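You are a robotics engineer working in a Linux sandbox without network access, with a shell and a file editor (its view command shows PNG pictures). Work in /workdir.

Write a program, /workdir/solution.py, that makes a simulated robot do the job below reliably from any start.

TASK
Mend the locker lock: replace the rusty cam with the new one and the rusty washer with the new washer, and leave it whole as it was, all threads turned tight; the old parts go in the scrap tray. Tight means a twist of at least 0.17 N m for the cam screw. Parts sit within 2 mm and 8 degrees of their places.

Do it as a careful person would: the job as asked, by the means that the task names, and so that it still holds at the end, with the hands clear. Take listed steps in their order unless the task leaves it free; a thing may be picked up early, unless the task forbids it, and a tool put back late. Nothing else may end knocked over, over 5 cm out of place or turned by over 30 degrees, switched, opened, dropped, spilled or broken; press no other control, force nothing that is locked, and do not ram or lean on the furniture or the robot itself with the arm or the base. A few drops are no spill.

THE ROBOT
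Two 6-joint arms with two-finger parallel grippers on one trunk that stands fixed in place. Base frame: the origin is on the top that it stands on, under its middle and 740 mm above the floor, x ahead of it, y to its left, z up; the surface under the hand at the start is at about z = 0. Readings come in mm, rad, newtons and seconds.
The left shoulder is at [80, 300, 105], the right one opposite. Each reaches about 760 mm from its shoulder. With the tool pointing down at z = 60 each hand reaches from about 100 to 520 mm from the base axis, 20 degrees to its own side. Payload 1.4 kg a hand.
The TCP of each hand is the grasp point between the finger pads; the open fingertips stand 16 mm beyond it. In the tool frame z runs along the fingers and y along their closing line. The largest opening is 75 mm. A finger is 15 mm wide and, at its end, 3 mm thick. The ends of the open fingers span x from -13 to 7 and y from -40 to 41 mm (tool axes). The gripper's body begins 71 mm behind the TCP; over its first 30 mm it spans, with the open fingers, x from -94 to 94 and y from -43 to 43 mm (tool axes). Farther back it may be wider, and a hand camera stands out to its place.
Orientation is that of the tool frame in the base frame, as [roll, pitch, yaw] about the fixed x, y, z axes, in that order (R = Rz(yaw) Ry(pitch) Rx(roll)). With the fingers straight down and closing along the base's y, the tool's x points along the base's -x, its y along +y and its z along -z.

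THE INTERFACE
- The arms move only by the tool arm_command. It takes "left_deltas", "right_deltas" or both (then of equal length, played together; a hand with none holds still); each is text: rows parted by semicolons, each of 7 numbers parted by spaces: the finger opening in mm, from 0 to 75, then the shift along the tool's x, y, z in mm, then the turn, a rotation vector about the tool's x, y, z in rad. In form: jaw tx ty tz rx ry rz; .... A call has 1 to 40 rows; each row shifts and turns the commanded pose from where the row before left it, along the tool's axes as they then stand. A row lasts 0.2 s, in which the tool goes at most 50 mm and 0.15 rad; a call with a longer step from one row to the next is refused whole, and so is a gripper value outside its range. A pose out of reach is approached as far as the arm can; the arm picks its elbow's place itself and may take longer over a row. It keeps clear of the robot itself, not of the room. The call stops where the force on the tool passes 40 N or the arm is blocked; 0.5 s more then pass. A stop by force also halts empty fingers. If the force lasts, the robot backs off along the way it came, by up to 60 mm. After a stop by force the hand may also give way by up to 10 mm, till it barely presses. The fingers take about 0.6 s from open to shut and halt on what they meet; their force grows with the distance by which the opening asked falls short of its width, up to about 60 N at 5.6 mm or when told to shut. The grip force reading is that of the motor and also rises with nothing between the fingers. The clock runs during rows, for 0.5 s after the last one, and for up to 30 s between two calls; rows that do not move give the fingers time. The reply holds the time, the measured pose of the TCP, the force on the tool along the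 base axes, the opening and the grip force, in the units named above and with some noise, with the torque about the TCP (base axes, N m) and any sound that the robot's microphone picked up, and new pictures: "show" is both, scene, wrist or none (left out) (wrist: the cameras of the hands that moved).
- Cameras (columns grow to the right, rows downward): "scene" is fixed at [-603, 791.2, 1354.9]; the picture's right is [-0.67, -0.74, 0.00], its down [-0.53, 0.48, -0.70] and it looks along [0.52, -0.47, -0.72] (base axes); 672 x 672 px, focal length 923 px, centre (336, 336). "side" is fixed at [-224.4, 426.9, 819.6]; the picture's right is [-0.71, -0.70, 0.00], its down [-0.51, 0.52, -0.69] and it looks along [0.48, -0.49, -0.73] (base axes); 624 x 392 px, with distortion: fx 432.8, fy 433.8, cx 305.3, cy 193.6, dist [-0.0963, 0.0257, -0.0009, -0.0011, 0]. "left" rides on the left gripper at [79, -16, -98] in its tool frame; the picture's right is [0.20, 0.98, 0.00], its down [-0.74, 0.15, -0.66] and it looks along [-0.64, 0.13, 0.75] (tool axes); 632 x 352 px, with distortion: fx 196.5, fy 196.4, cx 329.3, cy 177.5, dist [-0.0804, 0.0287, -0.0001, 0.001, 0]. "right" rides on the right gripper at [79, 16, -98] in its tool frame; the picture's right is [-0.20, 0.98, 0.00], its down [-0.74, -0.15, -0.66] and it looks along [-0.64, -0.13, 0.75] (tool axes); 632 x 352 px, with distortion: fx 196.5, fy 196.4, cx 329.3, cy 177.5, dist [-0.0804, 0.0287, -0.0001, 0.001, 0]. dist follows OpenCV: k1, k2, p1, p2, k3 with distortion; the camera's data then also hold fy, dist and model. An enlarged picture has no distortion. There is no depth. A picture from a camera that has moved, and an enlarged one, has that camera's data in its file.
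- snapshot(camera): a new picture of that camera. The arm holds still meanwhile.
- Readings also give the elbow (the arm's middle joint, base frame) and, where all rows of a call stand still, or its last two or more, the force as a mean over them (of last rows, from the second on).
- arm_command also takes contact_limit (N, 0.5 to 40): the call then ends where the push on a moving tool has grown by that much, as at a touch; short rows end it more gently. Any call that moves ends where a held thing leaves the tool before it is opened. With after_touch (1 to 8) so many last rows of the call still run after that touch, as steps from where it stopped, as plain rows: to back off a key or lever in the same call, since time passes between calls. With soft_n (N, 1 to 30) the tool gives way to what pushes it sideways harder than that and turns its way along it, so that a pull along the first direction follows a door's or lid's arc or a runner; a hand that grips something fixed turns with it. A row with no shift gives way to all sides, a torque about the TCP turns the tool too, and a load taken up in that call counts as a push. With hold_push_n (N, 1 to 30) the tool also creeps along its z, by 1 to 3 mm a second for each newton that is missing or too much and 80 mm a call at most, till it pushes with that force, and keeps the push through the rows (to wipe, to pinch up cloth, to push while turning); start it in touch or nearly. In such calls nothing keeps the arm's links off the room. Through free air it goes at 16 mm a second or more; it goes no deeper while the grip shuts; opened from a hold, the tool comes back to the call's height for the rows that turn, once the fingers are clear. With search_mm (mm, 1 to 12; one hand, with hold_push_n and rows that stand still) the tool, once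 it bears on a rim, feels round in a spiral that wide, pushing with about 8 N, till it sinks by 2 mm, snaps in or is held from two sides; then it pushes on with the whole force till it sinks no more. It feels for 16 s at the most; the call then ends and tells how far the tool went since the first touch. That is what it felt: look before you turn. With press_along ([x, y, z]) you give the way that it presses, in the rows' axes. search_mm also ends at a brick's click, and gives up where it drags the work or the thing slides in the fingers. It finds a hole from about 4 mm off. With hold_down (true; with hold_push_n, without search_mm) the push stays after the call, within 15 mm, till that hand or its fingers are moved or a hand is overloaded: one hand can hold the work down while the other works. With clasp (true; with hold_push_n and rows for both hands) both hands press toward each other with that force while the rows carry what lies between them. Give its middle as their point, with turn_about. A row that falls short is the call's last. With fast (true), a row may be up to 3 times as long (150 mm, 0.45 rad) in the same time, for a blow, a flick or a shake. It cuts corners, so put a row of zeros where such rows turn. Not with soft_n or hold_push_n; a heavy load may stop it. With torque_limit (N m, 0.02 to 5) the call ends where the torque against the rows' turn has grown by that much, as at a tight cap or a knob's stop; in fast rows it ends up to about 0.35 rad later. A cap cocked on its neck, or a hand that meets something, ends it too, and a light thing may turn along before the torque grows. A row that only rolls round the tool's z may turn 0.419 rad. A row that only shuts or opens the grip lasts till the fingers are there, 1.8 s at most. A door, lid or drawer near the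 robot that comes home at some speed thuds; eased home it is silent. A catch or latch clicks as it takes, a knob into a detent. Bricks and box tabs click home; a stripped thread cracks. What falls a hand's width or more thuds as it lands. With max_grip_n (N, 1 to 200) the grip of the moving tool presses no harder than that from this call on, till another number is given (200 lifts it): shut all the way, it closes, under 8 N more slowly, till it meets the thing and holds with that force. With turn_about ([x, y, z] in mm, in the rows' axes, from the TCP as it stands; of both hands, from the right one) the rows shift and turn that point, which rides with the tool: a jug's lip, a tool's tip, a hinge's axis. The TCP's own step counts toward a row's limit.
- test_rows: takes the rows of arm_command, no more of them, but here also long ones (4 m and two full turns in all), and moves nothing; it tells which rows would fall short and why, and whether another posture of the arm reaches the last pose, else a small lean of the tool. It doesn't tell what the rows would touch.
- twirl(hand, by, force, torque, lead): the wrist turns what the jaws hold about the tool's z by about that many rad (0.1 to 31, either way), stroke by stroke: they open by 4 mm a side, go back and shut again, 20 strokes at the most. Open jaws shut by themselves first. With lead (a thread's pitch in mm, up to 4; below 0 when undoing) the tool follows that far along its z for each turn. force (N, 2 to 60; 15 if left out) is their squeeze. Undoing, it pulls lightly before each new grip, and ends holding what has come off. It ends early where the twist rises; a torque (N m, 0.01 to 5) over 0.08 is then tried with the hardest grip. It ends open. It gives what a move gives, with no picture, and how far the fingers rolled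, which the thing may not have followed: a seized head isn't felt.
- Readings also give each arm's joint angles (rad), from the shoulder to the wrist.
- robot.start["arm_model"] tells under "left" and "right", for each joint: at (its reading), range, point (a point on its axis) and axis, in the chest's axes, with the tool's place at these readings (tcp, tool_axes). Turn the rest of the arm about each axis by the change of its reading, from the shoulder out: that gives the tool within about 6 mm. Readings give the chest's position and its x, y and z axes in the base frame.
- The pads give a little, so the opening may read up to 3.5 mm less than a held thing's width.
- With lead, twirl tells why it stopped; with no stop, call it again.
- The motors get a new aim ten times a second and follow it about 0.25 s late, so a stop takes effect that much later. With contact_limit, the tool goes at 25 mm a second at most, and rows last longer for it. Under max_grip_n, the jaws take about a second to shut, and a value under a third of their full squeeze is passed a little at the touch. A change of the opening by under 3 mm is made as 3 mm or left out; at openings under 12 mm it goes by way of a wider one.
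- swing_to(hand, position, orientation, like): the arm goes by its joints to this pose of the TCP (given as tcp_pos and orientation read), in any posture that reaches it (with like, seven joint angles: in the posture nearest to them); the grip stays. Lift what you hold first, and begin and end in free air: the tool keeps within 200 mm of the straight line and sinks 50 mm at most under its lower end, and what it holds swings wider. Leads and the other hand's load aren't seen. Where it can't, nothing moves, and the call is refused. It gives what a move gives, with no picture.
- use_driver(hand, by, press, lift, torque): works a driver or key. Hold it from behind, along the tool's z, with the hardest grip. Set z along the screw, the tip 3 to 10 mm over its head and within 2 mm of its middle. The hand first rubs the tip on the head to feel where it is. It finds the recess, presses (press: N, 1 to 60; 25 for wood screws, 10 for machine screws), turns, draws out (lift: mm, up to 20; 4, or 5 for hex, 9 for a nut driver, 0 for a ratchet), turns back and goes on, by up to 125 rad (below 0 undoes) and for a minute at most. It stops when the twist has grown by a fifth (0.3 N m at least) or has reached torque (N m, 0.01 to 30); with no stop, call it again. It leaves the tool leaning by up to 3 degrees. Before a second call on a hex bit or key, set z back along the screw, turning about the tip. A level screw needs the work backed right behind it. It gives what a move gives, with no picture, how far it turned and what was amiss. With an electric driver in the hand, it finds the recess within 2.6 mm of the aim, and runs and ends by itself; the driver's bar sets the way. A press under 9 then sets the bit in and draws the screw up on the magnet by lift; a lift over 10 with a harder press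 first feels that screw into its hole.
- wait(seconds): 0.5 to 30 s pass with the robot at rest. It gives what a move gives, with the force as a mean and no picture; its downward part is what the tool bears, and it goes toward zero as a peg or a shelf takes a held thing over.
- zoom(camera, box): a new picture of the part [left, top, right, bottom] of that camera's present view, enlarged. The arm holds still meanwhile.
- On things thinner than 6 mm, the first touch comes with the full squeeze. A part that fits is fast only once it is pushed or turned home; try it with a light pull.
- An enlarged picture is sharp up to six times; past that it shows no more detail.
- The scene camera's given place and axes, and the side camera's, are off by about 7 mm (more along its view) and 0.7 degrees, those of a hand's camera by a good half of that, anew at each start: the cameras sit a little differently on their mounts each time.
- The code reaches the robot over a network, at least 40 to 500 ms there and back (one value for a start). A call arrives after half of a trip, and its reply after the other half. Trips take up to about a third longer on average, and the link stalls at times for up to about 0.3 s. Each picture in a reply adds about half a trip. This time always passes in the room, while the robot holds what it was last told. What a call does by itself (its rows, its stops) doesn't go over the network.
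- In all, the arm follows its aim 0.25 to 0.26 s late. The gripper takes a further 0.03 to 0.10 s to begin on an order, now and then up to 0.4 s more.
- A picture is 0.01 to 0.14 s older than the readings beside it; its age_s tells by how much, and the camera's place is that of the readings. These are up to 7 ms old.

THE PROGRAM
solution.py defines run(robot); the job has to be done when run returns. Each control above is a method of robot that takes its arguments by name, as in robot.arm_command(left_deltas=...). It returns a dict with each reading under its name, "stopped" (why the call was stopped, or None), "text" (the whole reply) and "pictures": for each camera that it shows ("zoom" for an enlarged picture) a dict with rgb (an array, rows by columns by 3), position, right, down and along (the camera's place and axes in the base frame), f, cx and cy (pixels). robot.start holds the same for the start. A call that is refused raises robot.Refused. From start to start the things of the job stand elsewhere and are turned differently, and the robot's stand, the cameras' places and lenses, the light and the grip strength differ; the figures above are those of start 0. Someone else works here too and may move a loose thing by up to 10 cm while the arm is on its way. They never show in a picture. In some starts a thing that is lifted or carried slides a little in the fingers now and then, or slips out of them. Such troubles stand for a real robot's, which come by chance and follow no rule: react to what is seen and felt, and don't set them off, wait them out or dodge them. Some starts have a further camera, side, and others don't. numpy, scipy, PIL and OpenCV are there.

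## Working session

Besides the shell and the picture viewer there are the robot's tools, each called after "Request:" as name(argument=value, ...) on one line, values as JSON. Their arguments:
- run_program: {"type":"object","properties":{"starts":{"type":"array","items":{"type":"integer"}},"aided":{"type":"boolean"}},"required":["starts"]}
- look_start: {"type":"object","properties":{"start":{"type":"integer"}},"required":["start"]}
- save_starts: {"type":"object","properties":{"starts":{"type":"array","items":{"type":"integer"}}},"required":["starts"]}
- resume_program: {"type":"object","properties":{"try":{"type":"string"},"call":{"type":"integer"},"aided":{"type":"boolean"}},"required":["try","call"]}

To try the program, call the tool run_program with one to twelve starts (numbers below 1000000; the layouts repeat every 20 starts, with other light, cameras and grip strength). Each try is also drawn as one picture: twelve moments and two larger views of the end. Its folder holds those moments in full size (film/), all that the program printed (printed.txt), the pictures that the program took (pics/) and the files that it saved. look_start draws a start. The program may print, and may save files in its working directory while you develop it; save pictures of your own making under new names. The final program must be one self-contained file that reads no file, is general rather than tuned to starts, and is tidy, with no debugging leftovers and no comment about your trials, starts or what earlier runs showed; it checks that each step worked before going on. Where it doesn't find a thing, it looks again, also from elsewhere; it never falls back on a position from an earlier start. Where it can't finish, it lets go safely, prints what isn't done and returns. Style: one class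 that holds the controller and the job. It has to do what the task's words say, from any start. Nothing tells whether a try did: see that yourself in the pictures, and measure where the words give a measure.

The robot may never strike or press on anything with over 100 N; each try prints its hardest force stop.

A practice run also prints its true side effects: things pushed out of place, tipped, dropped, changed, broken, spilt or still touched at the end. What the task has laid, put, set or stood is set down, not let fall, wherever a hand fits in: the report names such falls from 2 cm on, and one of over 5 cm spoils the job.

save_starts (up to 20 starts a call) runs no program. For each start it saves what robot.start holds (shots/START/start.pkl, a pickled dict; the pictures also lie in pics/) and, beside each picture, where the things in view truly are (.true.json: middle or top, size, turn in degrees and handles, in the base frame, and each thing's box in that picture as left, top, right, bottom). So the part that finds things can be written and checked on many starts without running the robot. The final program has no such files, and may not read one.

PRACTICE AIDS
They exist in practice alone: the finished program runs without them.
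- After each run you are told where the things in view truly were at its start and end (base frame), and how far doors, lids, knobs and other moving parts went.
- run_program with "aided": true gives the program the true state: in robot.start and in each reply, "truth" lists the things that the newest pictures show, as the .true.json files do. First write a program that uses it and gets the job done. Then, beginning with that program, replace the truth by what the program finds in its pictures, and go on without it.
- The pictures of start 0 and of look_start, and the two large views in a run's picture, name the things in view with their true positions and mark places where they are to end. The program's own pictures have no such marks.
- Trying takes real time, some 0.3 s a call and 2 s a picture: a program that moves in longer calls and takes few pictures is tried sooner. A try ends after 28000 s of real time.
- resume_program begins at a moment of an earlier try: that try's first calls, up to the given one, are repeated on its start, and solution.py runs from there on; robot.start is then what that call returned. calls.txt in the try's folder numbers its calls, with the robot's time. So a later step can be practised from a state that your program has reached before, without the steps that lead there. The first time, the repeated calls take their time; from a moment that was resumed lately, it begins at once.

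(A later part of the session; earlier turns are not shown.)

```bash
cd /workdir && cat src/50_controller.py
```

```text
# ------------------------------------------------------------------------------------ the robot

JOINTS = [0, 1, 3, 4, 5, 6]
DEAD_BAND = np.array([8, 25, 17, 19, 19, 13]) * 1e-3  # rad that a joint may rest off its command
BREAKAWAY = np.array([[10, 30, 20, 19, 18, 12], [10, 22, 20, 19, 18, 12]]) * 1e-3
JOINT_SETS = np.array(list(product([0, 1], repeat=6))[1:], float)
FINGERTIPS, SCREW_TIP = shift(z=16), shift(z=-10)
TRAVEL_HEIGHT, FREE_AHEAD, FOOT_ROOM = 130, 370, 200
HOVER = 30  # height over a grip from which it is looked at
HEAD_GRIP = 1.7  # height of the fingertips over the underside of the screw's flange
HEAD_HOLD = shift(z=HEAD_GRIP) @ reaching(0)
FLANGE_HOLD = shift(z=.5) @ spin(y=180) @ shift(-1, 0, -12.8)
STANDING, LYING, FLANGE_LEAN = 25, 100, 33  # the screw's greatest tilts in two states; the hand's lean
ON_SPINDLE = 2.8  # height of a plate that lies on the spindle's end
SNUG, TIGHT = .1, (.22, .2, .18)  # N m; the lower twists are for fingers that slip at the higher
RUN_UP = 45  # degrees of free turn, which a stop on torque needs to tell the joints' friction
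AIMS = [(0, 0), (0, -.5), (0, .5), (.7, 0), (-.7, 0), (0, -1), (0, 1)]  # tried around a hole's middle
LEANS, STEEP_LEANS = (0, 5, 10, 15, 20, 25, 30, -10), (37, 44)
PARKING_COST, RELAY_COST, HOPELESS = 12, 60, 80
LIGHT_GRIP, FULL_GRIP = 20, 200
OLD_PARTS, NEW_PARTS = ("rusty cam", "rusty washer"), ("new washer", "new cam")
SPOTS = {"tray": list(product((-20, 0, 20), (-10, 0, 10), (-26,))), "board": [(-43, -18, 0), (43, -18, 0)]}
STROKE = 105  # degrees that the hand turns to either side of the arm's direction
VIEWPOINTS = [(200, 190, 10), (300, 200, 0), (240, 110, 60),  # x, y and heading toward the middle
              (300, 330, -20), (170, 100, 30), (340, 80, 30), (230, 300, 90), (200, 380, -30)]


class Unfinished(Exception):
    """A step that could not be done."""


class LockRepair:
    def __init__(self, robot):
        self.robot = robot
        self.left, self.right = self.hands = [self.make_hand(name) for name in ("left", "right")]
        self.places, self.ring, self.laid, self.failed = {}, {}, [], []
        self.screw_parked = False
        self.read(robot.start)
        for hand in self.hands:
            hand.aim, hand.command = hand.joints, hand.pose
            hand.stated_mount = inverse(hand.pose) @ camera_pose(robot.start["pictures"][hand.name])
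            hand.mount = hand.stated_mount

    # -- kinematics

    def make_hand(self, name):
        start = self.robot.start
        model, picture = start["arm_model"][name], start["pictures"][name]
        chest = np.array(start["chest position"])
        axes = np.array(model["axis"])[JOINTS]
        tool = Rotation.from_matrix(np.array(model["tool_axes"]).T).as_matrix()
        return Record(
            name=name, side=1 if name == "left" else -1, jaw=75, held=None, lock=None,
            rest=np.array(model["at"])[JOINTS], limits=np.array(model["range"])[JOINTS] + (.015, -.015),
            points=np.array(model["point"])[JOINTS] + chest,
            axes=axes / np.linalg.norm(axes, axis=1)[:, None],
            tool=frame(tool, model["tcp"] + chest), breakaway=BREAKAWAY.copy(),
            focal=picture["f"], centre=np.array([picture["cx"], picture["cy"]]),
            size=np.array(picture["rgb"].shape[1::-1]))

    @staticmethod
    def forward(hand, joints):
        """The tool's pose and Jacobian at these joint angles."""
        pose, axes, points = np.eye(4), [], []
        for axis, point, angle in zip(hand.axes, hand.points, joints - hand.rest):
            axes.append(pose[:3, :3] @ axis)
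            points.append(apply(pose, point))
            turn = rotation(axis * angle)
            pose = pose @ frame(turn, point - turn @ point)
        pose = pose @ hand.tool
        return pose, np.vstack([np.cross(axes, pose[:3, 3] - points).T, np.transpose(axes)])

    @staticmethod
    def miss(pose, goal):
        return np.r_[goal[:3, 3] - pose[:3, 3], rotvec(goal @ inverse(pose))]

    def approach(self, hand, goal, joints):
        """The joint angles near these that come closest to a pose, and by how many mm they miss it."""
        low, high = hand.limits.T
        weight = np.array([1, 1, 1, 200, 200, 200])
        for _ in range(16):
            pose, jacobian = self.forward(hand, joints)
            error, jacobian = self.miss(pose, goal) * weight, jacobian * weight[:, None]
            if np.abs(error).max() < .002:
                break
            pull = jacobian.T @ error
            jacobian *= np.where(pull < 0, joints > low, joints < high)
            damping = np.eye(6) * (1 + np.linalg.norm(error))
            step = np.linalg.solve(jacobian.T @ jacobian + damping, jacobian.T @ error)
            joints = np.clip(joints + step * .3 / max(.3, np.abs(step).max()), low, high)
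        return joints, np.linalg.norm(error)

    def posture(self, hand, goal, margin=.04):
        """Joint angles for a pose, and whether they reach it with a margin to their limits."""
        bearing = self.bearing(hand, goal[:3, 3])
        base, roll = np.radians([bearing, wrap(yaw_of(goal) + 180 - bearing)]) * np.sign(hand.axes[[0, 5], 2])
        joints, missed = self.approach(hand, goal, np.array([base, .4, 1.5, 1.1, np.pi / 2, roll]))
        return joints, missed < .1 and np.abs(joints[:, None] - hand.limits).min() > margin

    @staticmethod
    def bearing(hand, point):
        x, y = point[:2] - hand.points[0, :2]
        return np.degrees(np.arctan2(y, x))

    # -- motion

    def read(self, reply):
        """Take in the readings, and note how far a held thing has come."""
        for hand in self.hands:
            held = self.holds(hand)
            turn = Rotation.from_euler("xyz", reply[hand.name + "_orientation"]).as_matrix()
            hand.pose = frame(turn, reply[hand.name + "_tcp_pos"])
            coarse = np.array(reply[hand.name + "_joint angles"])[JOINTS]
            hand.joints = self.approach(hand, hand.pose, coarse)[0]
            hand.width = reply[hand.name + "_gripper_width"]
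            if held and (self.holds(hand) or reply["stopped"]):
                self.places[hand.held.name] = level(hand.pose @ hand.held.pose)
        return reply

    @staticmethod
    def holds(hand):
        return hand.held is not None and hand.width > max(hand.held.width - 12, 6)

    def aim_here(self):
        """Command the poses that the hands have, since a stop leaves both commands at unknown places."""
        for hand in self.hands:
            hand.aim, hand.command = hand.joints, hand.pose
            angles = Rotation.from_matrix(hand.pose[:3, :3]).as_euler("xyz")
            with suppress(self.robot.Refused):
                self.read(self.robot.swing_to(hand=hand.name, position=hand.pose[:3, 3].tolist(),
                                              orientation=angles.tolist(),
                                              like=np.insert(hand.joints, 2, 0).tolist()))

    def stations(self, hand, start, end):
        """The fewest tool poses between two sets of joint angles such that each step fits a row."""
        count = int(np.abs(end - start).max() / .145) + 1
        while True:
            poses = [self.forward(hand, joints)[0] for joints in np.linspace(start, end, count + 1)]
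            steps = [self.miss(a, b) for a, b in zip(poses, poses[1:])]
            if all(np.linalg.norm(s[:3]) < 30 and np.linalg.norm(s[3:]) < .145 for s in steps):
                return poses[1:]
            count += 1

    @staticmethod
    def row(hand, pose):
        """The row that takes the command to a pose, rounded as the robot does, so no error adds up."""
        step = inverse(hand.command) @ pose
        move, turn = step[:3, 3].round(1), np.radians(np.degrees(rotvec(step)).round(2))
        hand.command = hand.command @ frame(rotation(turn), move)
        return " ".join(f"{x:.6f}" for x in (hand.jaw, *move, *turn))

    def play(self, hand, path, jaw=None, **limits):
        """Run through joint angles, a row or more for each. Tells why it was stopped, if it was."""
        if jaw is not None:
            hand.jaw = jaw
        rows = []
        for joints in np.clip(path, *hand.limits.T):
            rows += [self.row(hand, pose) for pose in self.stations(hand, hand.aim, joints)]
            hand.aim = joints
        for first in range(0, len(rows), 40):
            limits[hand.name + "_deltas"] = ";".join(rows[first:first + 40])
            reply = self.read(self.robot.arm_command(**limits))
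            if reply["stopped"] or "out of reach" in reply["text"]:
                self.aim_here()
                return reply["stopped"] or "out of reach"
        return None

    def line(self, hand, goal, step=20, start=None):
        """Joint angles along the straight way to a pose, or as close to it as the arm gets."""
        joints = hand.aim if start is None else start
        pose, path = self.forward(hand, joints)[0], []
        whole = self.miss(pose, goal)
        count = int(max(np.linalg.norm(whole[:3]) / step, np.linalg.norm(whole[3:]) / .14)) + 1
        for k in range(1, count + 1):
            joints = self.approach(hand, blend(pose, goal, k / count), joints)[0]
            path.append(joints)
        return path

    @staticmethod
    def shake(joints):
        """A dying shake about these joint angles, which leaves friction nothing to hold."""
        swing = DEAD_BAND * [1, 1, -1, 1, 1, 1]
        sizes = np.linspace(1.5, .9, 8) * np.resize([1, -1], 8)
        return [joints + swing * size for size in np.repeat(sizes, 2)] + [joints]

    def glide(self, hand, goal, **options):
        path = self.line(hand, goal)
        return self.play(hand, path + self.shake(path[-1]), **options)

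    def overhead(self, hand, pose):
        """Joint angles at travel height over a pose, off the robot's feet and within the arm's reach."""
        pose = shift(z=max(0, TRAVEL_HEIGHT - pose[2, 3])) @ pose
        for away in self.from_feet(hand, pose):
            pose = shift(*away * (FOOT_ROOM / np.linalg.norm(away) - 1)) @ pose
        inward = spin(z=self.bearing(hand, pose[:3, 3]))[:3, 0] * -1
        for back in range(0, 70, 10):
            joints, reached = self.posture(hand, shift(*inward * back) @ pose)
            if reached:
                break
        return joints

    @staticmethod
    def from_feet(hand, pose):
        """The ways to a pose from the arm's own foot and from the mast, where these are close."""
        ways = [pose[:2, 3] - foot for foot in (hand.points[0, :2], 0)]
        return [way for way in ways if np.linalg.norm(way) < FOOT_ROOM]

    def way_up(self, hand):
        return self.line(hand, self.forward(hand, self.overhead(hand, hand.command))[0])

    def crossing(self, hand, start, end):
        """Joint angles for a swing between two postures, drawn back from the leaflet behind the door."""
        limit = max(FREE_AHEAD, *(self.forward(hand, joints)[0][0, 3] for joints in (start, end)))
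        path = []
        for joints in np.linspace(start, end, int(np.abs(end - start).max() / .13) + 2)[1:]:
            pose = self.forward(hand, joints)[0]
            path.append(self.approach(hand, shift(min(0, limit - pose[0, 3])) @ pose, joints)[0])
        return path

    def travel(self, hand, goal, **options):
        """Go up, across and down to a pose."""
        for _ in range(2):
            if np.linalg.norm((hand.pose - hand.command)[:3, 3]) > 30:
                self.aim_here()
            path = self.way_up(hand)
            path += self.crossing(hand, path[-1], self.overhead(hand, goal))
            path += self.line(hand, goal, start=path[-1])
            if np.linalg.norm((self.forward(hand, path[-1])[0] - goal)[:3, 3]) > 40:
                break
            if not self.play(hand, path, **options) or np.linalg.norm((hand.pose - goal)[:3, 3]) < 15:
                return
        raise Unfinished(f"the {hand.name} hand's way is blocked")

    def rise(self, hand, height):
        self.play(hand, self.line(hand, shift(z=height) @ hand.pose, step=6, start=hand.joints))

    def trim(self, hand, goal, tolerance, tries=12, learn=True, point=FINGERTIPS):
        """Nudge single joints past their friction until a point of the tool is within mm and degrees.

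        Tells whether it has come near.
        """
        weight = 1 / np.r_[tolerance[:3], np.radians([tolerance[3]] * 3)]
        while True:
            error = self.miss(hand.pose @ point, goal @ point)
            if tries <= 0 or (np.abs(error * weight) < (1, 1, 1, 2, 2, 2)).all():
                return np.linalg.norm(error[:3]) < 3.5
            jacobian = self.forward(hand, hand.joints)[1]
            jacobian[:3] += np.cross(jacobian[3:].T, hand.pose[:3, :3] @ point[:3, 3]).T
            stopped = self.nudge(hand, self.best_nudge(jacobian * weight[:, None], error * weight), learn)
            tries -= 3 if stopped else 1

    @staticmethod
    def best_nudge(jacobian, error):
        """The joint steps that promise the least error, given that each step scatters."""
        effect = (jacobian ** 2).sum(0)
        choices = []
        for used in JOINT_SETS:
            part = jacobian * used
            step = np.linalg.solve(part.T @ part + np.diag(effect * .04), part.T @ error)
            scatter = effect @ (used * .0005 ** 2 + .04 * step ** 2)
            choices.append((((error - part @ step) ** 2).sum() + scatter, step))
        step = min(choices, key=lambda choice: choice[0])[1]
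        return step * min(1, .03 / np.abs(step).max())

    def nudge(self, hand, step, learn=True):
        """Kick joints by a step and their friction. An overshoot always corrects what is known of that."""
        before, entry = hand.joints, ((step > 0).astype(int), np.arange(6))
        size = np.abs(step)
        kick = np.sign(step) * (hand.breakaway[entry] + np.minimum(size / .7, size + .003))
        stopped = self.play(hand, [before + kick, before + kick, before + step])
        if not stopped:
            short = (size - (hand.joints - before) * np.sign(step)) * (size > 0)
            short = np.where(learn & (size < .008), short, np.minimum(short + .003, 0))
            hand.breakaway[entry] += np.clip(.5 * short, -.008, .002)
            hand.breakaway = np.clip(hand.breakaway, .4 * BREAKAWAY, 1.6 * BREAKAWAY)
        return stopped

    def set_jaw(self, hand, opening, **options):
        self.play(hand, [hand.aim], jaw=opening, **options)

    def let_go(self, hand, opening):
        """Take the push off the hand, open it and lift it away."""
        self.play(hand, [hand.joints])
        self.set_jaw(hand, opening)
        hand.held = None
        self.rise(hand, HOVER)
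```

```bash
cd /workdir && cat src/60_sight.py src/70_screw.py
```

```text
    def park(self, hand):
        self.travel(hand, shift(360, 400 * hand.side, 115) @ reaching(15 * hand.side))

    # -- sight

    def look(self, hand, point=None, span=56):
        """A picture from a hand's camera: all of its view, or so many mm around a point."""
        half, middle = hand.size / 2, hand.size / 2
        if point is not None:
            local = apply(inverse(hand.pose @ hand.mount), point)
            depth = max(local[2], 30)
            half = half * np.clip(span * hand.focal / depth / hand.size[1], 1 / 6, 1)
            middle = np.clip(hand.centre + hand.focal * local[:2] / depth, half, hand.size - half)
        box = [int(round(x)) for x in (*(middle - half), *(middle + half))]
        picture = self.robot.zoom(camera=hand.name, box=box)["pictures"]["zoom"]
        hand.pose = camera_pose(picture) @ inverse(hand.stated_mount)
        view = make_view(picture, hand.pose @ hand.mount)
        view.screens = [silhouette(view, apply(hand.pose, solid), 4) for solid in finger_solids(hand.width)]
        return view

    def calibrate(self, hand):
        """Find out where the camera truly sits on the hand, from where it sees the fingertips."""
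        for x, y, heading in VIEWPOINTS:
            self.travel(hand, self.viewpoint(hand, x, y, heading), jaw=60)
            self.read(self.robot.wait(seconds=.5))
            at_rest = hand.pose
            view = self.look(hand, apply(hand.pose, (3, 0, 8)), 55)
            hand.stated_mount = inverse(at_rest) @ hand.pose @ hand.stated_mount
            view.screens, tips = [], hand.pose @ shift(z=16)
            seen = search(view, fingertips(hand.width), tips, 20, yaws=(0,), heights=range(-9, 10, 3),
                          least=.64, slack=(9, 9, 9, .05, .05, .05))
            if seen is not None:
                hand.mount = shift(*-(inverse(tips) @ seen)[:3, 3]) @ hand.mount
                return
        raise Unfinished(f"the {hand.name} camera doesn't show its fingers")

    @staticmethod
    def viewpoint(hand, x, y, heading):
        return shift(x, y * hand.side, 140) @ reaching(-heading * hand.side)

    def spot(self, hand, names):
        """Search a hand's whole view for things and note where they are. Gives those not found."""
        wide = self.look(hand)
        return [name for name in names if not self.spot_one(hand, wide, name)]

    def spot_one(self, hand, wide, name):
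        shape, colour, heights = THINGS[name]
        ground, tried = shift(*apply(hand.pose, (-20, 0, 0))[:2]), []
        for score, guess in candidates(wide, shape, colour, ground, 230, range(0, shape.period, 12), heights):
            if score < .38 or len(tried) == 2:
                break
            if all(np.linalg.norm(guess[:2, 3] - other) > 30 for other in tried):
                tried.append(guess[:2, 3])
                if self.locate(hand, name, guess, 14 + shape.size / 5) is not None:
                    return True
        return False

    def locate(self, hand, name, guess, radius):
        """Measure a thing near a guess and note where it is; None if it isn't there. It may lean."""
        shape, colour, heights = THINGS[name]
        if len(heights) == 1:
            guess = shift(z=heights[0] - guess[2, 3]) @ level(guess)
        view = self.look(hand, apply(guess, (*shape.face.mean(0), 0)), 1.25 * shape.size + 1.6 * radius)
        anew = radius > 10
        yaws, colour, least = (range(0, shape.period, 10), colour, .55) if anew else ((-6, 0, 6), None, .5)
        span, overlook = min(radius / 2, 12), (view.pose - guess)[2, 3]
        steps = np.linspace(-span, span, 3 + 2 * int(9 * span / max(overlook, 30)))
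        pose = None
        if name in MOUNTED and self.on_lock(guess):
            pose = search(view, MOUNTED[name], guess, radius, colour, yaws, steps, least=least + .11 * anew)
        if pose is None:
            pose = search_red(view, shape, guess) if colour is RED else search(
                view, shape, guess, radius, colour, yaws, steps, least=least)
        if pose is None and anew and len(heights) > 1:
            pose = search(view, shape, level(guess), radius, colour, yaws, (-8, 4), shape.tilts)
        if pose is None or not -25 < pose[2, 3] < 90:
            return None
        turn = yaw_of(inverse(guess) @ pose)
        self.places[name] = pose @ spin(z=wrap(turn, shape.period) - turn)
        return self.places[name]

    def on_lock(self, pose):
        return np.linalg.norm((pose - self.places["lock"])[:3, 3]) < 25

    def survey(self, names, first):
        """Look from one place after another until all these things are found."""
        for viewpoints in (VIEWPOINTS[:3], VIEWPOINTS[3:]):
            for hand in (first, self.other(first)):
                self.make_room(hand)
                for viewpoint in viewpoints:
                    with suppress(Unfinished):
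                        self.travel(hand, self.viewpoint(hand, *viewpoint))
                    names = self.spot(hand, names)
                    if not names:
                        return
        raise Unfinished("not found: " + ", ".join(names))

    def find(self, hand, name):
        """Look for a thing anew: where it was or beneath that, all round, and then from other places."""
        known = self.places[name]
        if np.linalg.norm((hand.pose - known)[:2, 3]) > 120:
            self.make_room(hand)
            above = self.overhead(hand, shift(*known[:3, 3]) @ reaching(self.bearing(hand, known[:3, 3])))
            with suppress(Unfinished):
                self.travel(hand, self.forward(hand, above)[0])
        self.play(hand, self.way_up(hand))
        for height in (known[2, 3], *(z for z in THINGS[name][2] if abs(z - known[2, 3]) > 12)):
            if height < 80 and self.locate(hand, name, shift(z=height - known[2, 3]) @ known, 60) is not None:
                return
        if self.spot(hand, [name]):
            self.survey([name], hand)

    def other(self, hand):
        return self.left if hand is self.right else self.right

    def make_room(self, hand):
        other = self.other(hand)
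        for _ in range(3):
            if other.pose[1, 3] * other.side < 280:
                self.park(other)
                self.keep_screw()
    # -- turning the screw

    def see_cam(self, guess, radius, screw_height=None):
        """The pose of the cam on the lock, by a close look of the right hand, and the picture."""
        for wider in (0, 15, 30):
            view = self.look(self.right, apply(guess, (9, 0, 0)), 44 + 1.6 * (radius + wider))
            if screw_height is not None:
                view.screens.append(silhouette(view, apply(guess @ shift(z=screw_height), SCREW.head)))
            pose = search(view, STACK, guess, radius + wider)
            if pose is not None:
                return pose, view
        return None, view

    @staticmethod
    def over(thing, heading, height):
        """The tool pose that has the fingertips at a height over a thing."""
        return thing @ shift(z=height) @ reaching(heading - yaw_of(thing))

    def map_lock(self):
        """Measure the lock all along a stroke, as the readings' error changes with the wrist's turn."""
        hand = self.right
        for _ in range(3):
            lock, self.ring = level(self.places["lock"]), {}
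            headings = self.bearing(hand, lock[:3, 3]) + np.linspace(STROKE, -STROKE, 5)
            self.make_room(hand)
            self.travel(hand, self.over(lock, headings[0], 50), jaw=50)
            lock = self.locate(hand, "lock", lock, 40)
            for heading in headings:
                if lock is not None:
                    self.play(hand, self.orbit(lambda _: lock, heading, 22))
                    lock = self.ring[heading] = self.see_cam(lock, 12)[0]
            if lock is not None:
                self.places["lock"] = hand.lock = self.ring[headings[2]]
                return
            self.find(hand, "lock")
        raise Unfinished("the lock isn't to be seen from close by")

    def lock_at(self, heading):
        headings = sorted(self.ring)
        share = np.interp(heading, headings, range(len(headings)))
        index = min(int(share), len(headings) - 2)
        return blend(self.ring[headings[index]], self.ring[headings[index + 1]], share - index)

    def heading(self, hand, pose):
        """Which way a tool pose faces, within half a turn of the arm's own direction."""
        bearing = self.bearing(hand, pose[:3, 3])
        return bearing + wrap(yaw_of(pose) + 180 - bearing)

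    def orbit(self, lock_at, heading, height):
        """The right hand's way round the lock's axis to a heading, at a height over the cam."""
        hand = self.right
        first = self.heading(hand, hand.command)
        path = self.line(hand, self.over(lock_at(first), first, height))
        for between in np.linspace(first, heading, int(abs(heading - first) / 7.5) + 2)[1:]:
            path += self.line(hand, self.over(lock_at(between), between, height), start=path[-1])
        return path

    def twist(self, turn, pull=0, step=7.5, **limits):
        """Turn the gripped screw by so many degrees (undoing if above 0), aiming mm above its thread.

        Tells how far the hand turned, how far it rose beyond the thread's lead, and if the twist stopped it.
        """
        hand = self.right
        first = self.heading(hand, hand.pose)
        grip = inverse(self.lock_at(first)) @ hand.pose

        def threaded(angle):
            return self.lock_at(first + angle) @ shift(z=PITCH * angle / 360) @ spin(z=angle) @ grip

        path = [hand.aim]
        for angle in np.linspace(0, turn, int(abs(turn) / step) + 2)[1:]:
            path += self.line(hand, shift(z=pull) @ threaded(angle), start=path[-1])
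        stopped = self.play(hand, path[1:], **limits)
        turned = self.heading(hand, hand.pose) - first
        return Record(turned=turned, rise=(hand.pose - threaded(turned))[2, 3],
                      resisted="torque" in (stopped or "") and hand.width > 7)

    def see_screw(self, guess, height):
        """The pose of the screw that stands in the lock, or None, and its height over the cam."""
        cam, view = self.see_cam(guess, 5, height)
        if cam is None:
            return None, height
        view.screens.pop()
        starts = [cam @ shift(z=max(height + more, 0)) for more in (0, -.8, .8, -1.6, 1.6)]
        screw = measure(view, SCREW, starts, least=.4, slack=(.15, .15, 1, .1, .1, .1), reach=.5)
        return screw, (height if screw is None else (inverse(cam) @ screw)[2, 3])

    def pinch_head(self, screw, heading):
        """Shut the right hand on the head of a standing screw. Tells whether it has it."""
        hand = self.right
        if not self.trim(hand, self.over(screw, heading, HEAD_GRIP), (1.2, 1.2, .55, 2.5)):
            return False
        self.set_jaw(hand, 0, max_grip_n=FULL_GRIP)
        if 7.5 < hand.width < 11:
            return True
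        self.set_jaw(hand, 24)
        return False

    def grip_screw(self, heading, height):
        """Take the head of the screw that stands in the lock. Gives the screw's height."""
        for _ in range(5):
            self.play(self.right, self.orbit(self.lock_at, heading, height + 10), jaw=24)
            screw, height = self.see_screw(self.lock_at(heading), height)
            if screw is not None and self.pinch_head(screw, heading):
                return height
        raise Unfinished("the screw's head can't be gripped")

    def unscrew(self):
        """Undo the screw stroke by stroke under a light pull, until it comes away in the fingers."""
        hand, height = self.right, 0
        for _ in range(30):
            height = self.grip_screw(min(self.ring), height)
            stroke = self.twist(2 * STROKE, pull=14)
            if stroke.rise > 4 and hand.width > 7:
                hand.held = Record(name="screw", width=11, pose=inverse(HEAD_HOLD))
                return
            if hand.width > 7:
                self.twist(-15, pull=8)
                height += PITCH * (stroke.turned - 15) / 360
            self.set_jaw(hand, 24)
        raise Unfinished("the screw doesn't come out")

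    def screw_in(self, height):
        """Turn the screw in stroke by stroke until it bears on the cam, and then tighten it."""
        for _ in range(20):
            run_up = RUN_UP * (height < .6)
            height = self.grip_screw(max(self.ring) - run_up, height)
            if run_up:
                self.twist(run_up)
            stroke = self.twist(-2 * STROKE, pull=-2, torque_limit=SNUG)
            self.set_jaw(self.right, 24)
            if (stroke.resisted and height < 1.2 or height < -.2) and self.tighten():
                return
            height = max(0, height + PITCH * (stroke.turned + run_up) / 360)
        raise Unfinished("the screw doesn't get tight")

    def tighten(self):
        """Turn the screw slowly onto its seat. Tells whether it withstood the twist that is asked for."""
        for torque in TIGHT:
            self.grip_screw(np.median(list(self.ring)), 0)
            back = self.twist(RUN_UP).turned
            stroke = self.twist(-RUN_UP - 28, pull=-3, step=2, torque_limit=torque)
            self.set_jaw(self.right, 24)
            if stroke.resisted and back + stroke.turned < 12:
                return True
        return False

    # -- carrying the screw

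    def see_held_screw(self, also=None):
        """Measure the held screw anew. Gives its pose, None if it is gone, and the picture."""
        hand = self.right
        middle = apply(hand.pose @ hand.held.pose, (0, 0, -5))
        view = self.look(hand, middle, 40) if also is None else self.look(hand, (middle + also) / 2, 52)
        if hand.width < 6:
            return None, view
        starts = [hand.pose @ inverse(HEAD_HOLD) @ shift(x, 0, 2.5) @ spin(y=tilt) @ shift(z=-2.5)
                  for x in np.arange(-2.8, 3, .7) for tilt in (0, -9, 9, -18, 18)]
        screw = measure(view, LOOSE_SCREW, starts, least=.5, slack=(1, 1, .2, 1, 4, .01), reach=.5)
        if screw is None:
            starts = [start @ shift(z=-1.5) for start in starts] + [hand.pose @ hand.held.pose]
            screw = measure(view, LOOSE_SCREW, starts, least=.5, slack=(2, 2, 1.5, 6, 10, .01), reach=1)
        if screw is not None:
            hand.held.pose = inverse(hand.pose) @ screw
            view.screens.append(silhouette(view, apply(screw, SCREW.hull), 4))
        return screw, view

    def see_hole(self, shape, guess, radius):
        """Measure the held screw and the thing with the hole beneath it. Gives the latter, or None."""
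        screw, view = self.see_held_screw(guess[:3, 3])
        if screw is None:
            return None
        return search(view, shape, guess, radius, yaws=(-4, 0, 4), heights=(-radius / 3, 0, radius / 3),
                      least=.5, slack=(4, 4, 3, 1, 1, 2))

    def follow_hole(self, shape, guess):
        """Measure the thing with the hole again, while the screw is close over it."""
        hand = self.right
        view = self.look(hand, guess[:3, 3], 52)
        view.screens.append(silhouette(view, apply(hand.pose @ hand.held.pose, SCREW.hull), 8))
        seen = search(view, shape, guess, 4, yaws=(0,), heights=(-1.5, 0, 1.5), least=.5,
                      slack=(3, 3, 2, .7, .7, 1.5))
        return guess if seen is None or np.linalg.norm((seen - guess)[:3, 3]) > 4.5 else seen

    def over_hole(self, hole, heading, height):
        """The tool pose that holds the screw upright with its tip at a height over a hole."""
        tip = hole @ shift(z=height) @ spin(z=heading - yaw_of(hole))
        return self.holding_at(self.right, tip @ inverse(SCREW_TIP))

    def lower_screw(self, shape, hole, heading):
        """Steer the held screw's tip into a hole by sight. Tells whether it is in."""
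        hand = self.right
        for height, radius in ((20, 12), (9, 6)):
            self.glide(hand, self.over_hole(hole, heading, height))
            hole = self.see_hole(shape, hole, radius)
            if hole is None:
                return False
        tip = hand.held.pose @ SCREW_TIP
        self.trim(hand, self.over_hole(hole, heading, 3), (.8, .8, 1, 3), 3, point=tip)
        for aim in AIMS:
            presses, before = 0, np.inf
            for _ in range(12):
                if not self.holds(hand):
                    return False
                hole = self.follow_hole(shape, hole)
                target = hole @ spin(z=heading - yaw_of(hole)) @ shift(*aim)
                *aside, height = (inverse(target) @ hand.pose @ tip)[:3, 3]
                aside = np.linalg.norm(aside)
                if aside < 2.5 and height < (-2.1 if presses < 5 else -1):
                    return True
                if presses > (2 if height > -.6 else 4):
                    break
                presses += bool(presses or height < -.6 or (aside < .55 and height < 2.2))
                hover = np.clip(height + .5, 1.2, 2.1) if aside > max(.55, .75 * before) else 1.2
                goal, before = self.over_hole(target, heading, height - 1.5 if presses else hover), aside
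                self.trim(hand, goal, (.25, .25, .6, 4), 1, height > 2, tip)
        return False

    def start_thread(self):
        """Put the held screw in the spindle and turn it until it withstands a pull."""
        hand, heading = self.right, max(self.ring)
        for _ in range(6):
            self.keep_screw()
            self.make_room(hand)
            self.travel(hand, self.over_hole(self.lock_at(heading), heading, 40))
            if self.lower_screw(OPEN_LOCK, self.lock_at(heading), heading):
                self.twist(-2 * STROKE, pull=-9)
                self.play(hand, [hand.joints])
                before = hand.pose
                self.rise(hand, 14)
                if (hand.pose - before)[2, 3] < 5 or hand.width < 6:
                    self.let_go(hand, 24)
                    return
            self.rise(hand, 20)
        raise Unfinished("the screw's thread doesn't catch")

    def plan_head(self, screw):
        """The right hand's best heading at a screw that stands somewhere, or None if it is out of reach."""
        hand, obstacles = self.right, self.obstacles(self.right, "screw")
        poses = {heading: self.over(level(screw), heading, HEAD_GRIP)
                 for heading in self.bearing(hand, screw[:3, 3]) + np.arange(-105, 106, 15)}
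        for heading in sorted(poses, key=lambda each: self.awkwardness(hand, poses[each], 24, obstacles)):
            if self.within_reach(hand, poses[heading], 8):
                return heading
        return None

    def block(self):
        return self.places["board"] @ shift(*BLOCK_AT, 12)

    def go_to_block(self):
        """Bring the right hand over the block, wherever it now is. Gives its pose and the heading."""
        hand = self.right
        for _ in range(4):
            heading, known = self.plan_head(self.block()), self.places["board"]
            if heading is None:
                break
            self.make_room(hand)
            self.travel(hand, self.over(level(self.block()), heading, 70))
            board = self.locate(hand, "board", known, 40)
            if board is None:
                self.find(hand, "board")
            elif np.linalg.norm((board - known)[:2, 3]) < 20:
                return self.block(), heading
        raise Unfinished("the block for the screw can't be reached")

    def park_screw(self):
        """Stand the screw in the block, which frees the right hand."""
        hand = self.right
        for _ in range(5):
            self.keep_screw()
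            block, heading = self.go_to_block()
            if self.lower_screw(BLOCK, block, heading):
                before = hand.pose
                self.play(hand, self.line(hand, shift(z=-17) @ before, step=3, start=hand.joints))
                if (before - hand.pose)[2, 3] > 4 and self.holds(hand):
                    self.let_go(hand, 24)
                    self.screw_parked = True
                    return
            self.failed.append(self.over(block, heading, 0))
            self.rise(hand, 20)
        raise Unfinished("the screw doesn't go into the block")

    def take_screw(self):
        """Take the screw by its head, from the block or from wherever it has slipped to."""
        hand = self.right
        if self.screw_parked:
            self.places["screw"], self.screw_parked = self.go_to_block()[0], False
        for _ in range(6):
            hand.held = None
            self.set_jaw(hand, 24)
            self.find(hand, "screw")
            screw = self.places["screw"]
            heading = self.plan_head(screw)
            if heading is None:
                break
            self.failed.append(self.over(screw, heading, 0))
            self.make_room(hand)
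            self.travel(hand, self.over(level(screw), heading, 45))
            screw = self.locate(hand, "screw", screw, 15)
            if screw is not None:
                self.glide(hand, self.over(screw, heading, 30), jaw=24)
            for height in (20, 9):
                if screw is not None:
                    self.trim(hand, self.over(screw, heading, height), (1.5, 1.5, 1.5, 2), 5)
                    screw = self.locate(hand, "screw", screw, 6)
            if screw is not None and self.pinch_head(screw, heading):
                hand.held = Record(name="screw", width=11, pose=inverse(HEAD_HOLD))
                self.rise(hand, HOVER)
                if self.holds(hand):
                    return
        raise Unfinished("the screw can't be taken up")

    def keep_screw(self):
        held = self.right.held
        if held and held.name == "screw" and not self.holds(self.right):
            self.take_screw()
```

```bash
cd /workdir && cat src/75_parts.py src/78_seat.py
```

```text
    # -- planning

    def obstacles(self, hand, name):
        found = [(np.eye(4), MAST), (level(self.lock_for(hand)), DOOR), (self.places["board"], FITTINGS),
                 (self.places["tray"], TRAY_WALLS)]
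        if name == "new washer":
            found.append((self.places["board"] @ shift(24.5, 25, 11), SPARE_CAM))
        return [(inverse(pose @ shift(*top)), np.array([length, width]) / 2, radius)
                for pose, boxes in found for top, length, width, radius in boxes]

    def lock_for(self, hand):
        return self.places["lock"] if hand.lock is None else hand.lock

    def awkwardness(self, hand, pose, opening, obstacles):
        """What speaks against a tool pose: a lean, a far-turned wrist, things close by, a failed try."""
        roll = abs(self.heading(hand, pose) - self.bearing(hand, pose[:3, 3]))
        slope = np.degrees(np.arcsin(pose[2, 1]))
        cost = (tilt_of(pose) / 9) ** 2 + (slope / 7) ** 2 + (roll / 70) ** 4
        for other in self.failed:
            way = self.miss(pose, other)
            cost += 6 * np.exp(-np.linalg.norm(way[3:]) / .4 - (np.linalg.norm(way[:3]) / 60) ** 2)
        points = apply(pose, hand_points(opening))
        for into, half, radius in obstacles:
            local = apply(into, points)
            beside = np.linalg.norm(np.maximum(np.abs(local[:, :2]) - half, 0), axis=1) - radius
            inside = np.minimum((np.abs(local[:, :2]) - half).max(1), 0)
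            gap = np.maximum(beside + inside, local[:, 2]).min()
            cost += 12 * np.exp(-max(gap, -6) / 3) + 2 * np.exp(-max(gap, 0) / 15)
        return cost

    def within_reach(self, hand, pose, slack):
        """Whether the arm takes a pose with so many mm to spare, and without meeting the robot's feet."""
        outward = spin(z=self.bearing(hand, pose[:3, 3]))[:3, 0]
        above = shift(*outward * slack) @ shift(z=HOVER) @ pose
        if not all(self.posture(hand, each, .08)[1] for each in (pose, above)):
            return False
        for away in self.from_feet(hand, pose):
            closer = shift(*away / np.linalg.norm(away) * -slack / 4) @ pose
            way = [*np.linspace(hand.aim, self.overhead(hand, pose), 6)[1:],
                   *(self.posture(hand, shift(z=z) @ closer)[0] for z in (HOVER + 10, 0))]
            probe = Record(command=hand.command, jaw=hand.jaw)
            rows = ";".join(self.row(probe, self.forward(hand, joints)[0]) for joints in way)
            if "fall short" in self.robot.test_rows(**{hand.name + "_deltas": rows})["text"]:
                return False
        return True

    def best(self, options, slacks):
        """The cheapest option whose poses are all within its hand's reach, or None."""
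        options = sorted(options, key=lambda each: each.cost)
        for slack, option in product(slacks, options):
            if all(self.within_reach(option.hand, pose, slack) for pose in option.poses[::-1]):
                return Record(**vars(option), slack=slack)
        return None

    def grips(self, hand, name, toll=0):
        """The ways for a hand to take a part. A new part that can't be fitted so must be taken twice."""
        shape, part, obstacles = THINGS[name][0], self.places[name], self.obstacles(hand, name)
        seats = [self.lock_for(hand) @ spin(z=yaw) for yaw in range(0, 360, shape.period)]
        mounted, new = self.on_lock(part), name in NEW_PARTS
        depth = (MOUNTED[name] if mounted and not new else shape).depth
        for (heading, offset, width, cost), lean in product(shape.grips, LEANS + STEEP_LEANS * (not mounted)):
            grip = shift(offset, 0, -depth) @ reaching(heading, lean)
            pose = part @ grip
            more, play = min((self.awkwardness(hand, pose, width + play, obstacles) + 14 / play, play)
                             for play in (14, 7))
            cost += more + mounted * (lean / 7.5) ** 2
            option = partial(Record, hand=hand, grip=grip, width=width, opening=width + play)
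            if cost < HOPELESS:
                yield option(cost=toll + cost + RELAY_COST * new, poses=[pose])
            if cost < HOPELESS and new and lean in LEANS:
                costs = [self.awkwardness(hand, seat @ grip, width, ()) + 3 * (lean / 15) ** 4 for seat in seats]
                yield option(cost=toll + cost + min(costs), poses=[pose, seats[np.argmin(costs)] @ grip])

    def drops(self, hand, place, middle=(0, 0, 16)):
        """The ways to lay a part, whose middle is given in the tool frame, in the tray or on the board."""
        obstacles = [(inverse(shift(*top)), np.zeros(2), radius) for top, _, _, radius in MAST]
        taken = self.laid + [self.places[name][:3, 3] for name in NEW_PARTS]
        for spot, turn, lean in product(SPOTS[place], (-80, -40, 0, 40, 80), LEANS):
            point = apply(self.places[place], spot)
            pose = shift(*point) @ reaching(self.bearing(hand, point) + turn, lean)
            pose = shift(*(point - apply(pose, middle))[:2]) @ pose
            crowded = sum(8 * np.exp(-np.linalg.norm((point - other)[:2]) / 30) for other in taken)
            yield Record(cost=self.awkwardness(hand, pose, 40, obstacles) + crowded + abs(spot[1]) / 12,
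                         hand=hand, poses=[pose], point=point)

    def choose_grip(self, name):
        """The best grip of either hand. The right one may have to put the screw away, which counts."""
        options = []
        for hand in self.hands:
            if hand.held and self.plan_head(self.block()) is None:
                continue
            toll = PARKING_COST * bool(hand.held)
            if name in NEW_PARTS:
                toll += PARKING_COST * (hand.lock is None)
            else:
                drop = self.best(self.drops(hand, "tray"), (15,))
                toll += RELAY_COST if drop is None else drop.cost
            options += self.grips(hand, name, toll)
        direct = [option for option in options if option.cost < RELAY_COST]
        plan = self.best(direct, (15, 4)) or self.best(options, (15, 4))
        if plan is None:
            raise Unfinished(f"the {name} is out of reach")
        return plan

    # -- carrying parts

    def see_held(self, hand, also=None):
        """Measure the held plate anew. Gives its pose, None if it is gone, and the picture."""
        held = hand.held
        shape, guess = THINGS[held.name][0], hand.pose @ held.pose
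        middle = apply(guess, (*shape.face.mean(0), 0))
        if also is None:
            view = self.look(hand, middle, 1.4 * shape.size)
        else:
            view = self.look(hand, (middle + also) / 2, 70)
        if hand.width < held.width - 6:
            return None, view
        guess = hand.pose @ held.pose
        pose = measure(view, shape, [guess], least=.75, reach=1.2, slack=(3, 3, 3, 6, 6, 6))
        if pose is None:
            ranked = candidates(view, shape, None, guess, 8, (-12, 0, 12))
            starts = [each @ spin(*tilt) for _, each in ranked for tilt in ((0, 0), *arc(16)[:-1:12])]
            starts += [hand.pose @ shift(z=15) @ spin(y=pivot) @ shift(z=-15) @ held.pose
                       for pivot in range(-48, 49, 12)]
            pose = measure(view, shape, starts)
        if pose is not None:
            held.pose = inverse(hand.pose) @ pose
        return pose, view

    def pick(self, plan, name):
        """Take a cam or washer by its rim. Tells whether it is in the fingers."""
        hand = plan.hand
        self.make_room(hand)
        self.travel(hand, shift(z=HOVER + 10) @ plan.poses[0], jaw=60)
        if self.locate(hand, name, self.places[name], 40) is None:
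            return False
        if np.linalg.norm((self.places[name] - self.places["board"])[:2, 3]) < 130:
            self.locate(hand, "board", self.places["board"], 40)
        plan = self.best(self.grips(hand, name), (min(8, plan.slack), 0))
        if plan is None:
            return False
        above = shift(z=HOVER) @ plan.poses[0]
        if np.linalg.norm(self.miss(hand.command, above)[3:]) > .5:
            self.travel(hand, above)
            if self.locate(hand, name, self.places[name], 15) is None:
                return False
        self.glide(hand, shift(z=18) @ self.places[name] @ plan.grip, jaw=plan.opening)
        for height, play, tries in ((7, 1.5, 12), (.8, .7, 8), (0, .45, 7)):
            if height == 0:
                self.set_jaw(hand, plan.width + 5)
            part = self.locate(hand, name, self.places[name], 7)
            if part is None or not self.trim(hand, part @ shift(z=height) @ plan.grip, (1, 1, play, 1.5), tries,
                                             learn=height > 1):
                self.failed.append(plan.poses[0])
                return False
        if hand.lock is None and name in OLD_PARTS and not self.failed:
            hand.lock = part @ shift(z=3 * (name == "rusty washer"))
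        self.set_jaw(hand, 0, max_grip_n=LIGHT_GRIP)
        if -4 < hand.width - plan.width < 1.5:
            self.set_jaw(hand, 0, max_grip_n=FULL_GRIP)
            hand.held = Record(name=name, width=plan.width, pose=inverse(plan.grip))
            self.rise(hand, HOVER)
            if self.holds(hand):
                return True
        self.failed.append(plan.poses[0])
        self.let_go(hand, plan.opening)
        return False

    def fetch(self, name):
        """Get a cam or washer into the fingers of the better hand. Gives that hand."""
        for _ in range(7):
            plan = self.choose_grip(name)
            if plan.hand.held:
                self.park_screw()
                continue
            try:
                if self.pick(plan, name):
                    return plan.hand
            except Unfinished:
                self.failed.append(plan.poses[0])
            self.find(plan.hand, name)
        raise Unfinished(f"the {name} can't be picked up")

    def lay_down(self, hand, place):
        """Lay the held part in the tray or on the board. Tells whether it got there."""
        middle = apply(hand.held.pose, (*THINGS[hand.held.name][0].face.mean(0), 0))
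        for _ in range(4):
            plan, known = self.best(self.drops(hand, place, middle), (15, 4)), self.places[place]
            if plan is None:
                return False
            self.make_room(hand)
            self.travel(hand, shift(z=70) @ plan.poses[0])
            seen = self.locate(hand, place, known, 40)
            if seen is None:
                self.find(hand, place)
            elif np.linalg.norm((seen - known)[:2, 3]) < 40:
                plan = self.best(self.drops(hand, place, middle), (5, 0)) or plan
                break
        else:
            raise Unfinished(f"the {place} isn't to be seen from close by")
        self.glide(hand, shift(z=62) @ plan.poses[0])
        if not self.holds(hand):
            return False
        self.play(hand, self.line(hand, shift(z=-8) @ plan.poses[0], step=8))
        arrived = self.holds(hand)
        self.laid.append(plan.point)
        self.let_go(hand, hand.held.width + 10)
        return arrived

    def in_tray(self, name):
        local = inverse(self.places["tray"]) @ self.places[name]
        return abs(local[0, 3]) < 62 and abs(local[1, 3]) < 52 and local[2, 3] < -5

    def regain(self, hand, name):
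        """Set aside a part that the hand couldn't deliver, or let it be lost, and find it again."""
        if self.holds(hand) and not self.lay_down(hand, "board") and self.holds(hand):
            raise Unfinished(f"there is no place for the {name}")
        hand.held = None
        self.set_jaw(hand, 60)
        self.find(hand, name)

    # -- seating a plate

    @staticmethod
    def holding_at(hand, pose):
        """The tool pose that puts the held thing at a pose."""
        return pose @ inverse(hand.held.pose)

    def plan_seating(self, hand, shape):
        """The best of the poses in which the held plate fits the spindle, or None."""
        seats = [self.lock_for(hand) @ spin(z=yaw) for yaw in range(0, 360, shape.period)]
        for seat in sorted(seats, key=lambda each: self.awkwardness(hand, self.holding_at(hand, each), 30, ())):
            pose = self.holding_at(hand, seat)
            if tilt_of(pose) < max(LEANS) + 5 and self.within_reach(hand, pose, 0):
                return seat
        return None

    def see_beneath(self, hand, also=None):
        """Measure the held plate. Gives its pose or None, and the picture of what shows past it."""
        part, view = self.see_held(hand, also)
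        if part is not None:
            view.screens.append(plate_screen(view, part, THINGS[hand.held.name][0].outline))
        return part, view

    def steer_on(self, hand, lock):
        """Nudge the held plate about on the spindle's end, which shows in its hole, until it sinks."""
        before = np.inf
        for _ in range(14):
            part, view = self.see_beneath(hand)
            if part is None or (height := (inverse(lock) @ part)[2, 3]) < .7:
                return
            end = lock @ shift(z=height - ON_SPINDLE)
            seen = search(view, SPINDLE, end, 4, yaws=(0,), heights=(0,), least=.5,
                          slack=(3, 3, .01, .01, .01, 1.5))
            aside = np.inf if seen is None else np.linalg.norm((inverse(seen) @ part)[:2, 3])
            if max(aside, before) < .45 and height < ON_SPINDLE:
                return
            stuck = max(.7, .75 * before) < aside
            before = np.inf if stuck else aside
            goal = (end if seen is None else seen) @ shift(z=ON_SPINDLE + (.4 if stuck else -1.1))
            self.trim(hand, self.holding_at(hand, goal), (.15, .15, .45, 2), 1, False, hand.held.pose)

    def press_home(self, hand, depth):
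        """Push the held plate down. Tells whether the square then keeps it from turning and shows in its hole."""
        pressed, yaws = shift(z=-13 - depth) @ hand.pose @ hand.held.pose, []
        self.play(hand, self.line(hand, self.holding_at(hand, pressed), step=3, start=hand.joints))
        for turn in (-12, 12, 2):
            self.play(hand, self.line(hand, self.holding_at(hand, pressed @ spin(z=turn))))
            yaws.append(yaw_of(inverse(pressed) @ hand.pose @ hand.held.pose))
        part, view = self.see_held(hand)
        if part is None or yaws[1] - yaws[0] > 19:
            return False
        tips = apply(inverse(hand.held.pose), [(-4.2, 0, 16), (7, 0, 16)])[:, 2].min()
        spindle = part @ shift(z=depth or min(0, tips + 3))
        bore = search(view, BORE, spindle, 2, yaws=(0,), heights=(0,), least=.5, slack=(2, 2, *[.01] * 4))
        return bore is not None and np.linalg.norm((inverse(spindle) @ bore)[:2, 3]) < .9

    def see_lock(self, hand, lock):
        """Measure the lock past the held plate. None if either isn't to be seen."""
        cam = THINGS[hand.held.name][0] is CAM
        radius = 30 if hand.lock is None else 12
        for clear in (22, -22, 0) if cam and hand.held.pose[0, 0] > .5 else (0, 18, -18):
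            self.glide(hand, self.holding_at(hand, lock @ shift(0, clear, 40)))
            part, view = self.see_beneath(hand, lock[:3, 3])
            if part is None:
                return None
            seen = search(view, LOCK_WITH_WASHER if cam else BARE_LOCK, lock, radius, yaws=(0,),
                          heights=np.linspace(-radius, radius, 3) / 4, least=.5,
                          slack=np.array([4, 4, 2, .7, .7, 1.5]) * radius / 12)
            if seen is not None:
                return seen
        return None

    def seat(self, hand):
        """Put the held plate on the spindle. Tells whether it lies there."""
        shape = THINGS[hand.held.name][0]
        lock = self.plan_seating(hand, shape)
        if lock is None:
            return False
        self.travel(hand, self.holding_at(hand, shift(z=40) @ lock))
        for _ in range(3):
            lock = self.see_lock(hand, lock)
            if lock is None:
                return False
            for _ in range(2):
                self.glide(hand, self.holding_at(hand, lock @ shift(z=14)))
                for height, tolerance, tries in ((5, (.6, .6, 1, 1), 6), (2.5, (.4, .4, .5, 2), 1)):
                    goal = self.holding_at(hand, lock @ shift(z=height))
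                    self.trim(hand, goal, tolerance, tries, tries > 1, hand.held.pose)
                self.steer_on(hand, lock)
                if self.press_home(hand, 3 * (shape is WASHER)):
                    self.let_go(hand, hand.held.width + 12)
                    return True
                blocked = (inverse(lock) @ hand.pose @ hand.held.pose)[2, 3]
                lock = lock @ shift(z=np.clip(blocked + 1 - ON_SPINDLE, -3, 3))
                self.rise(hand, 20)
                if not self.holds(hand):
                    return False
        return False
```

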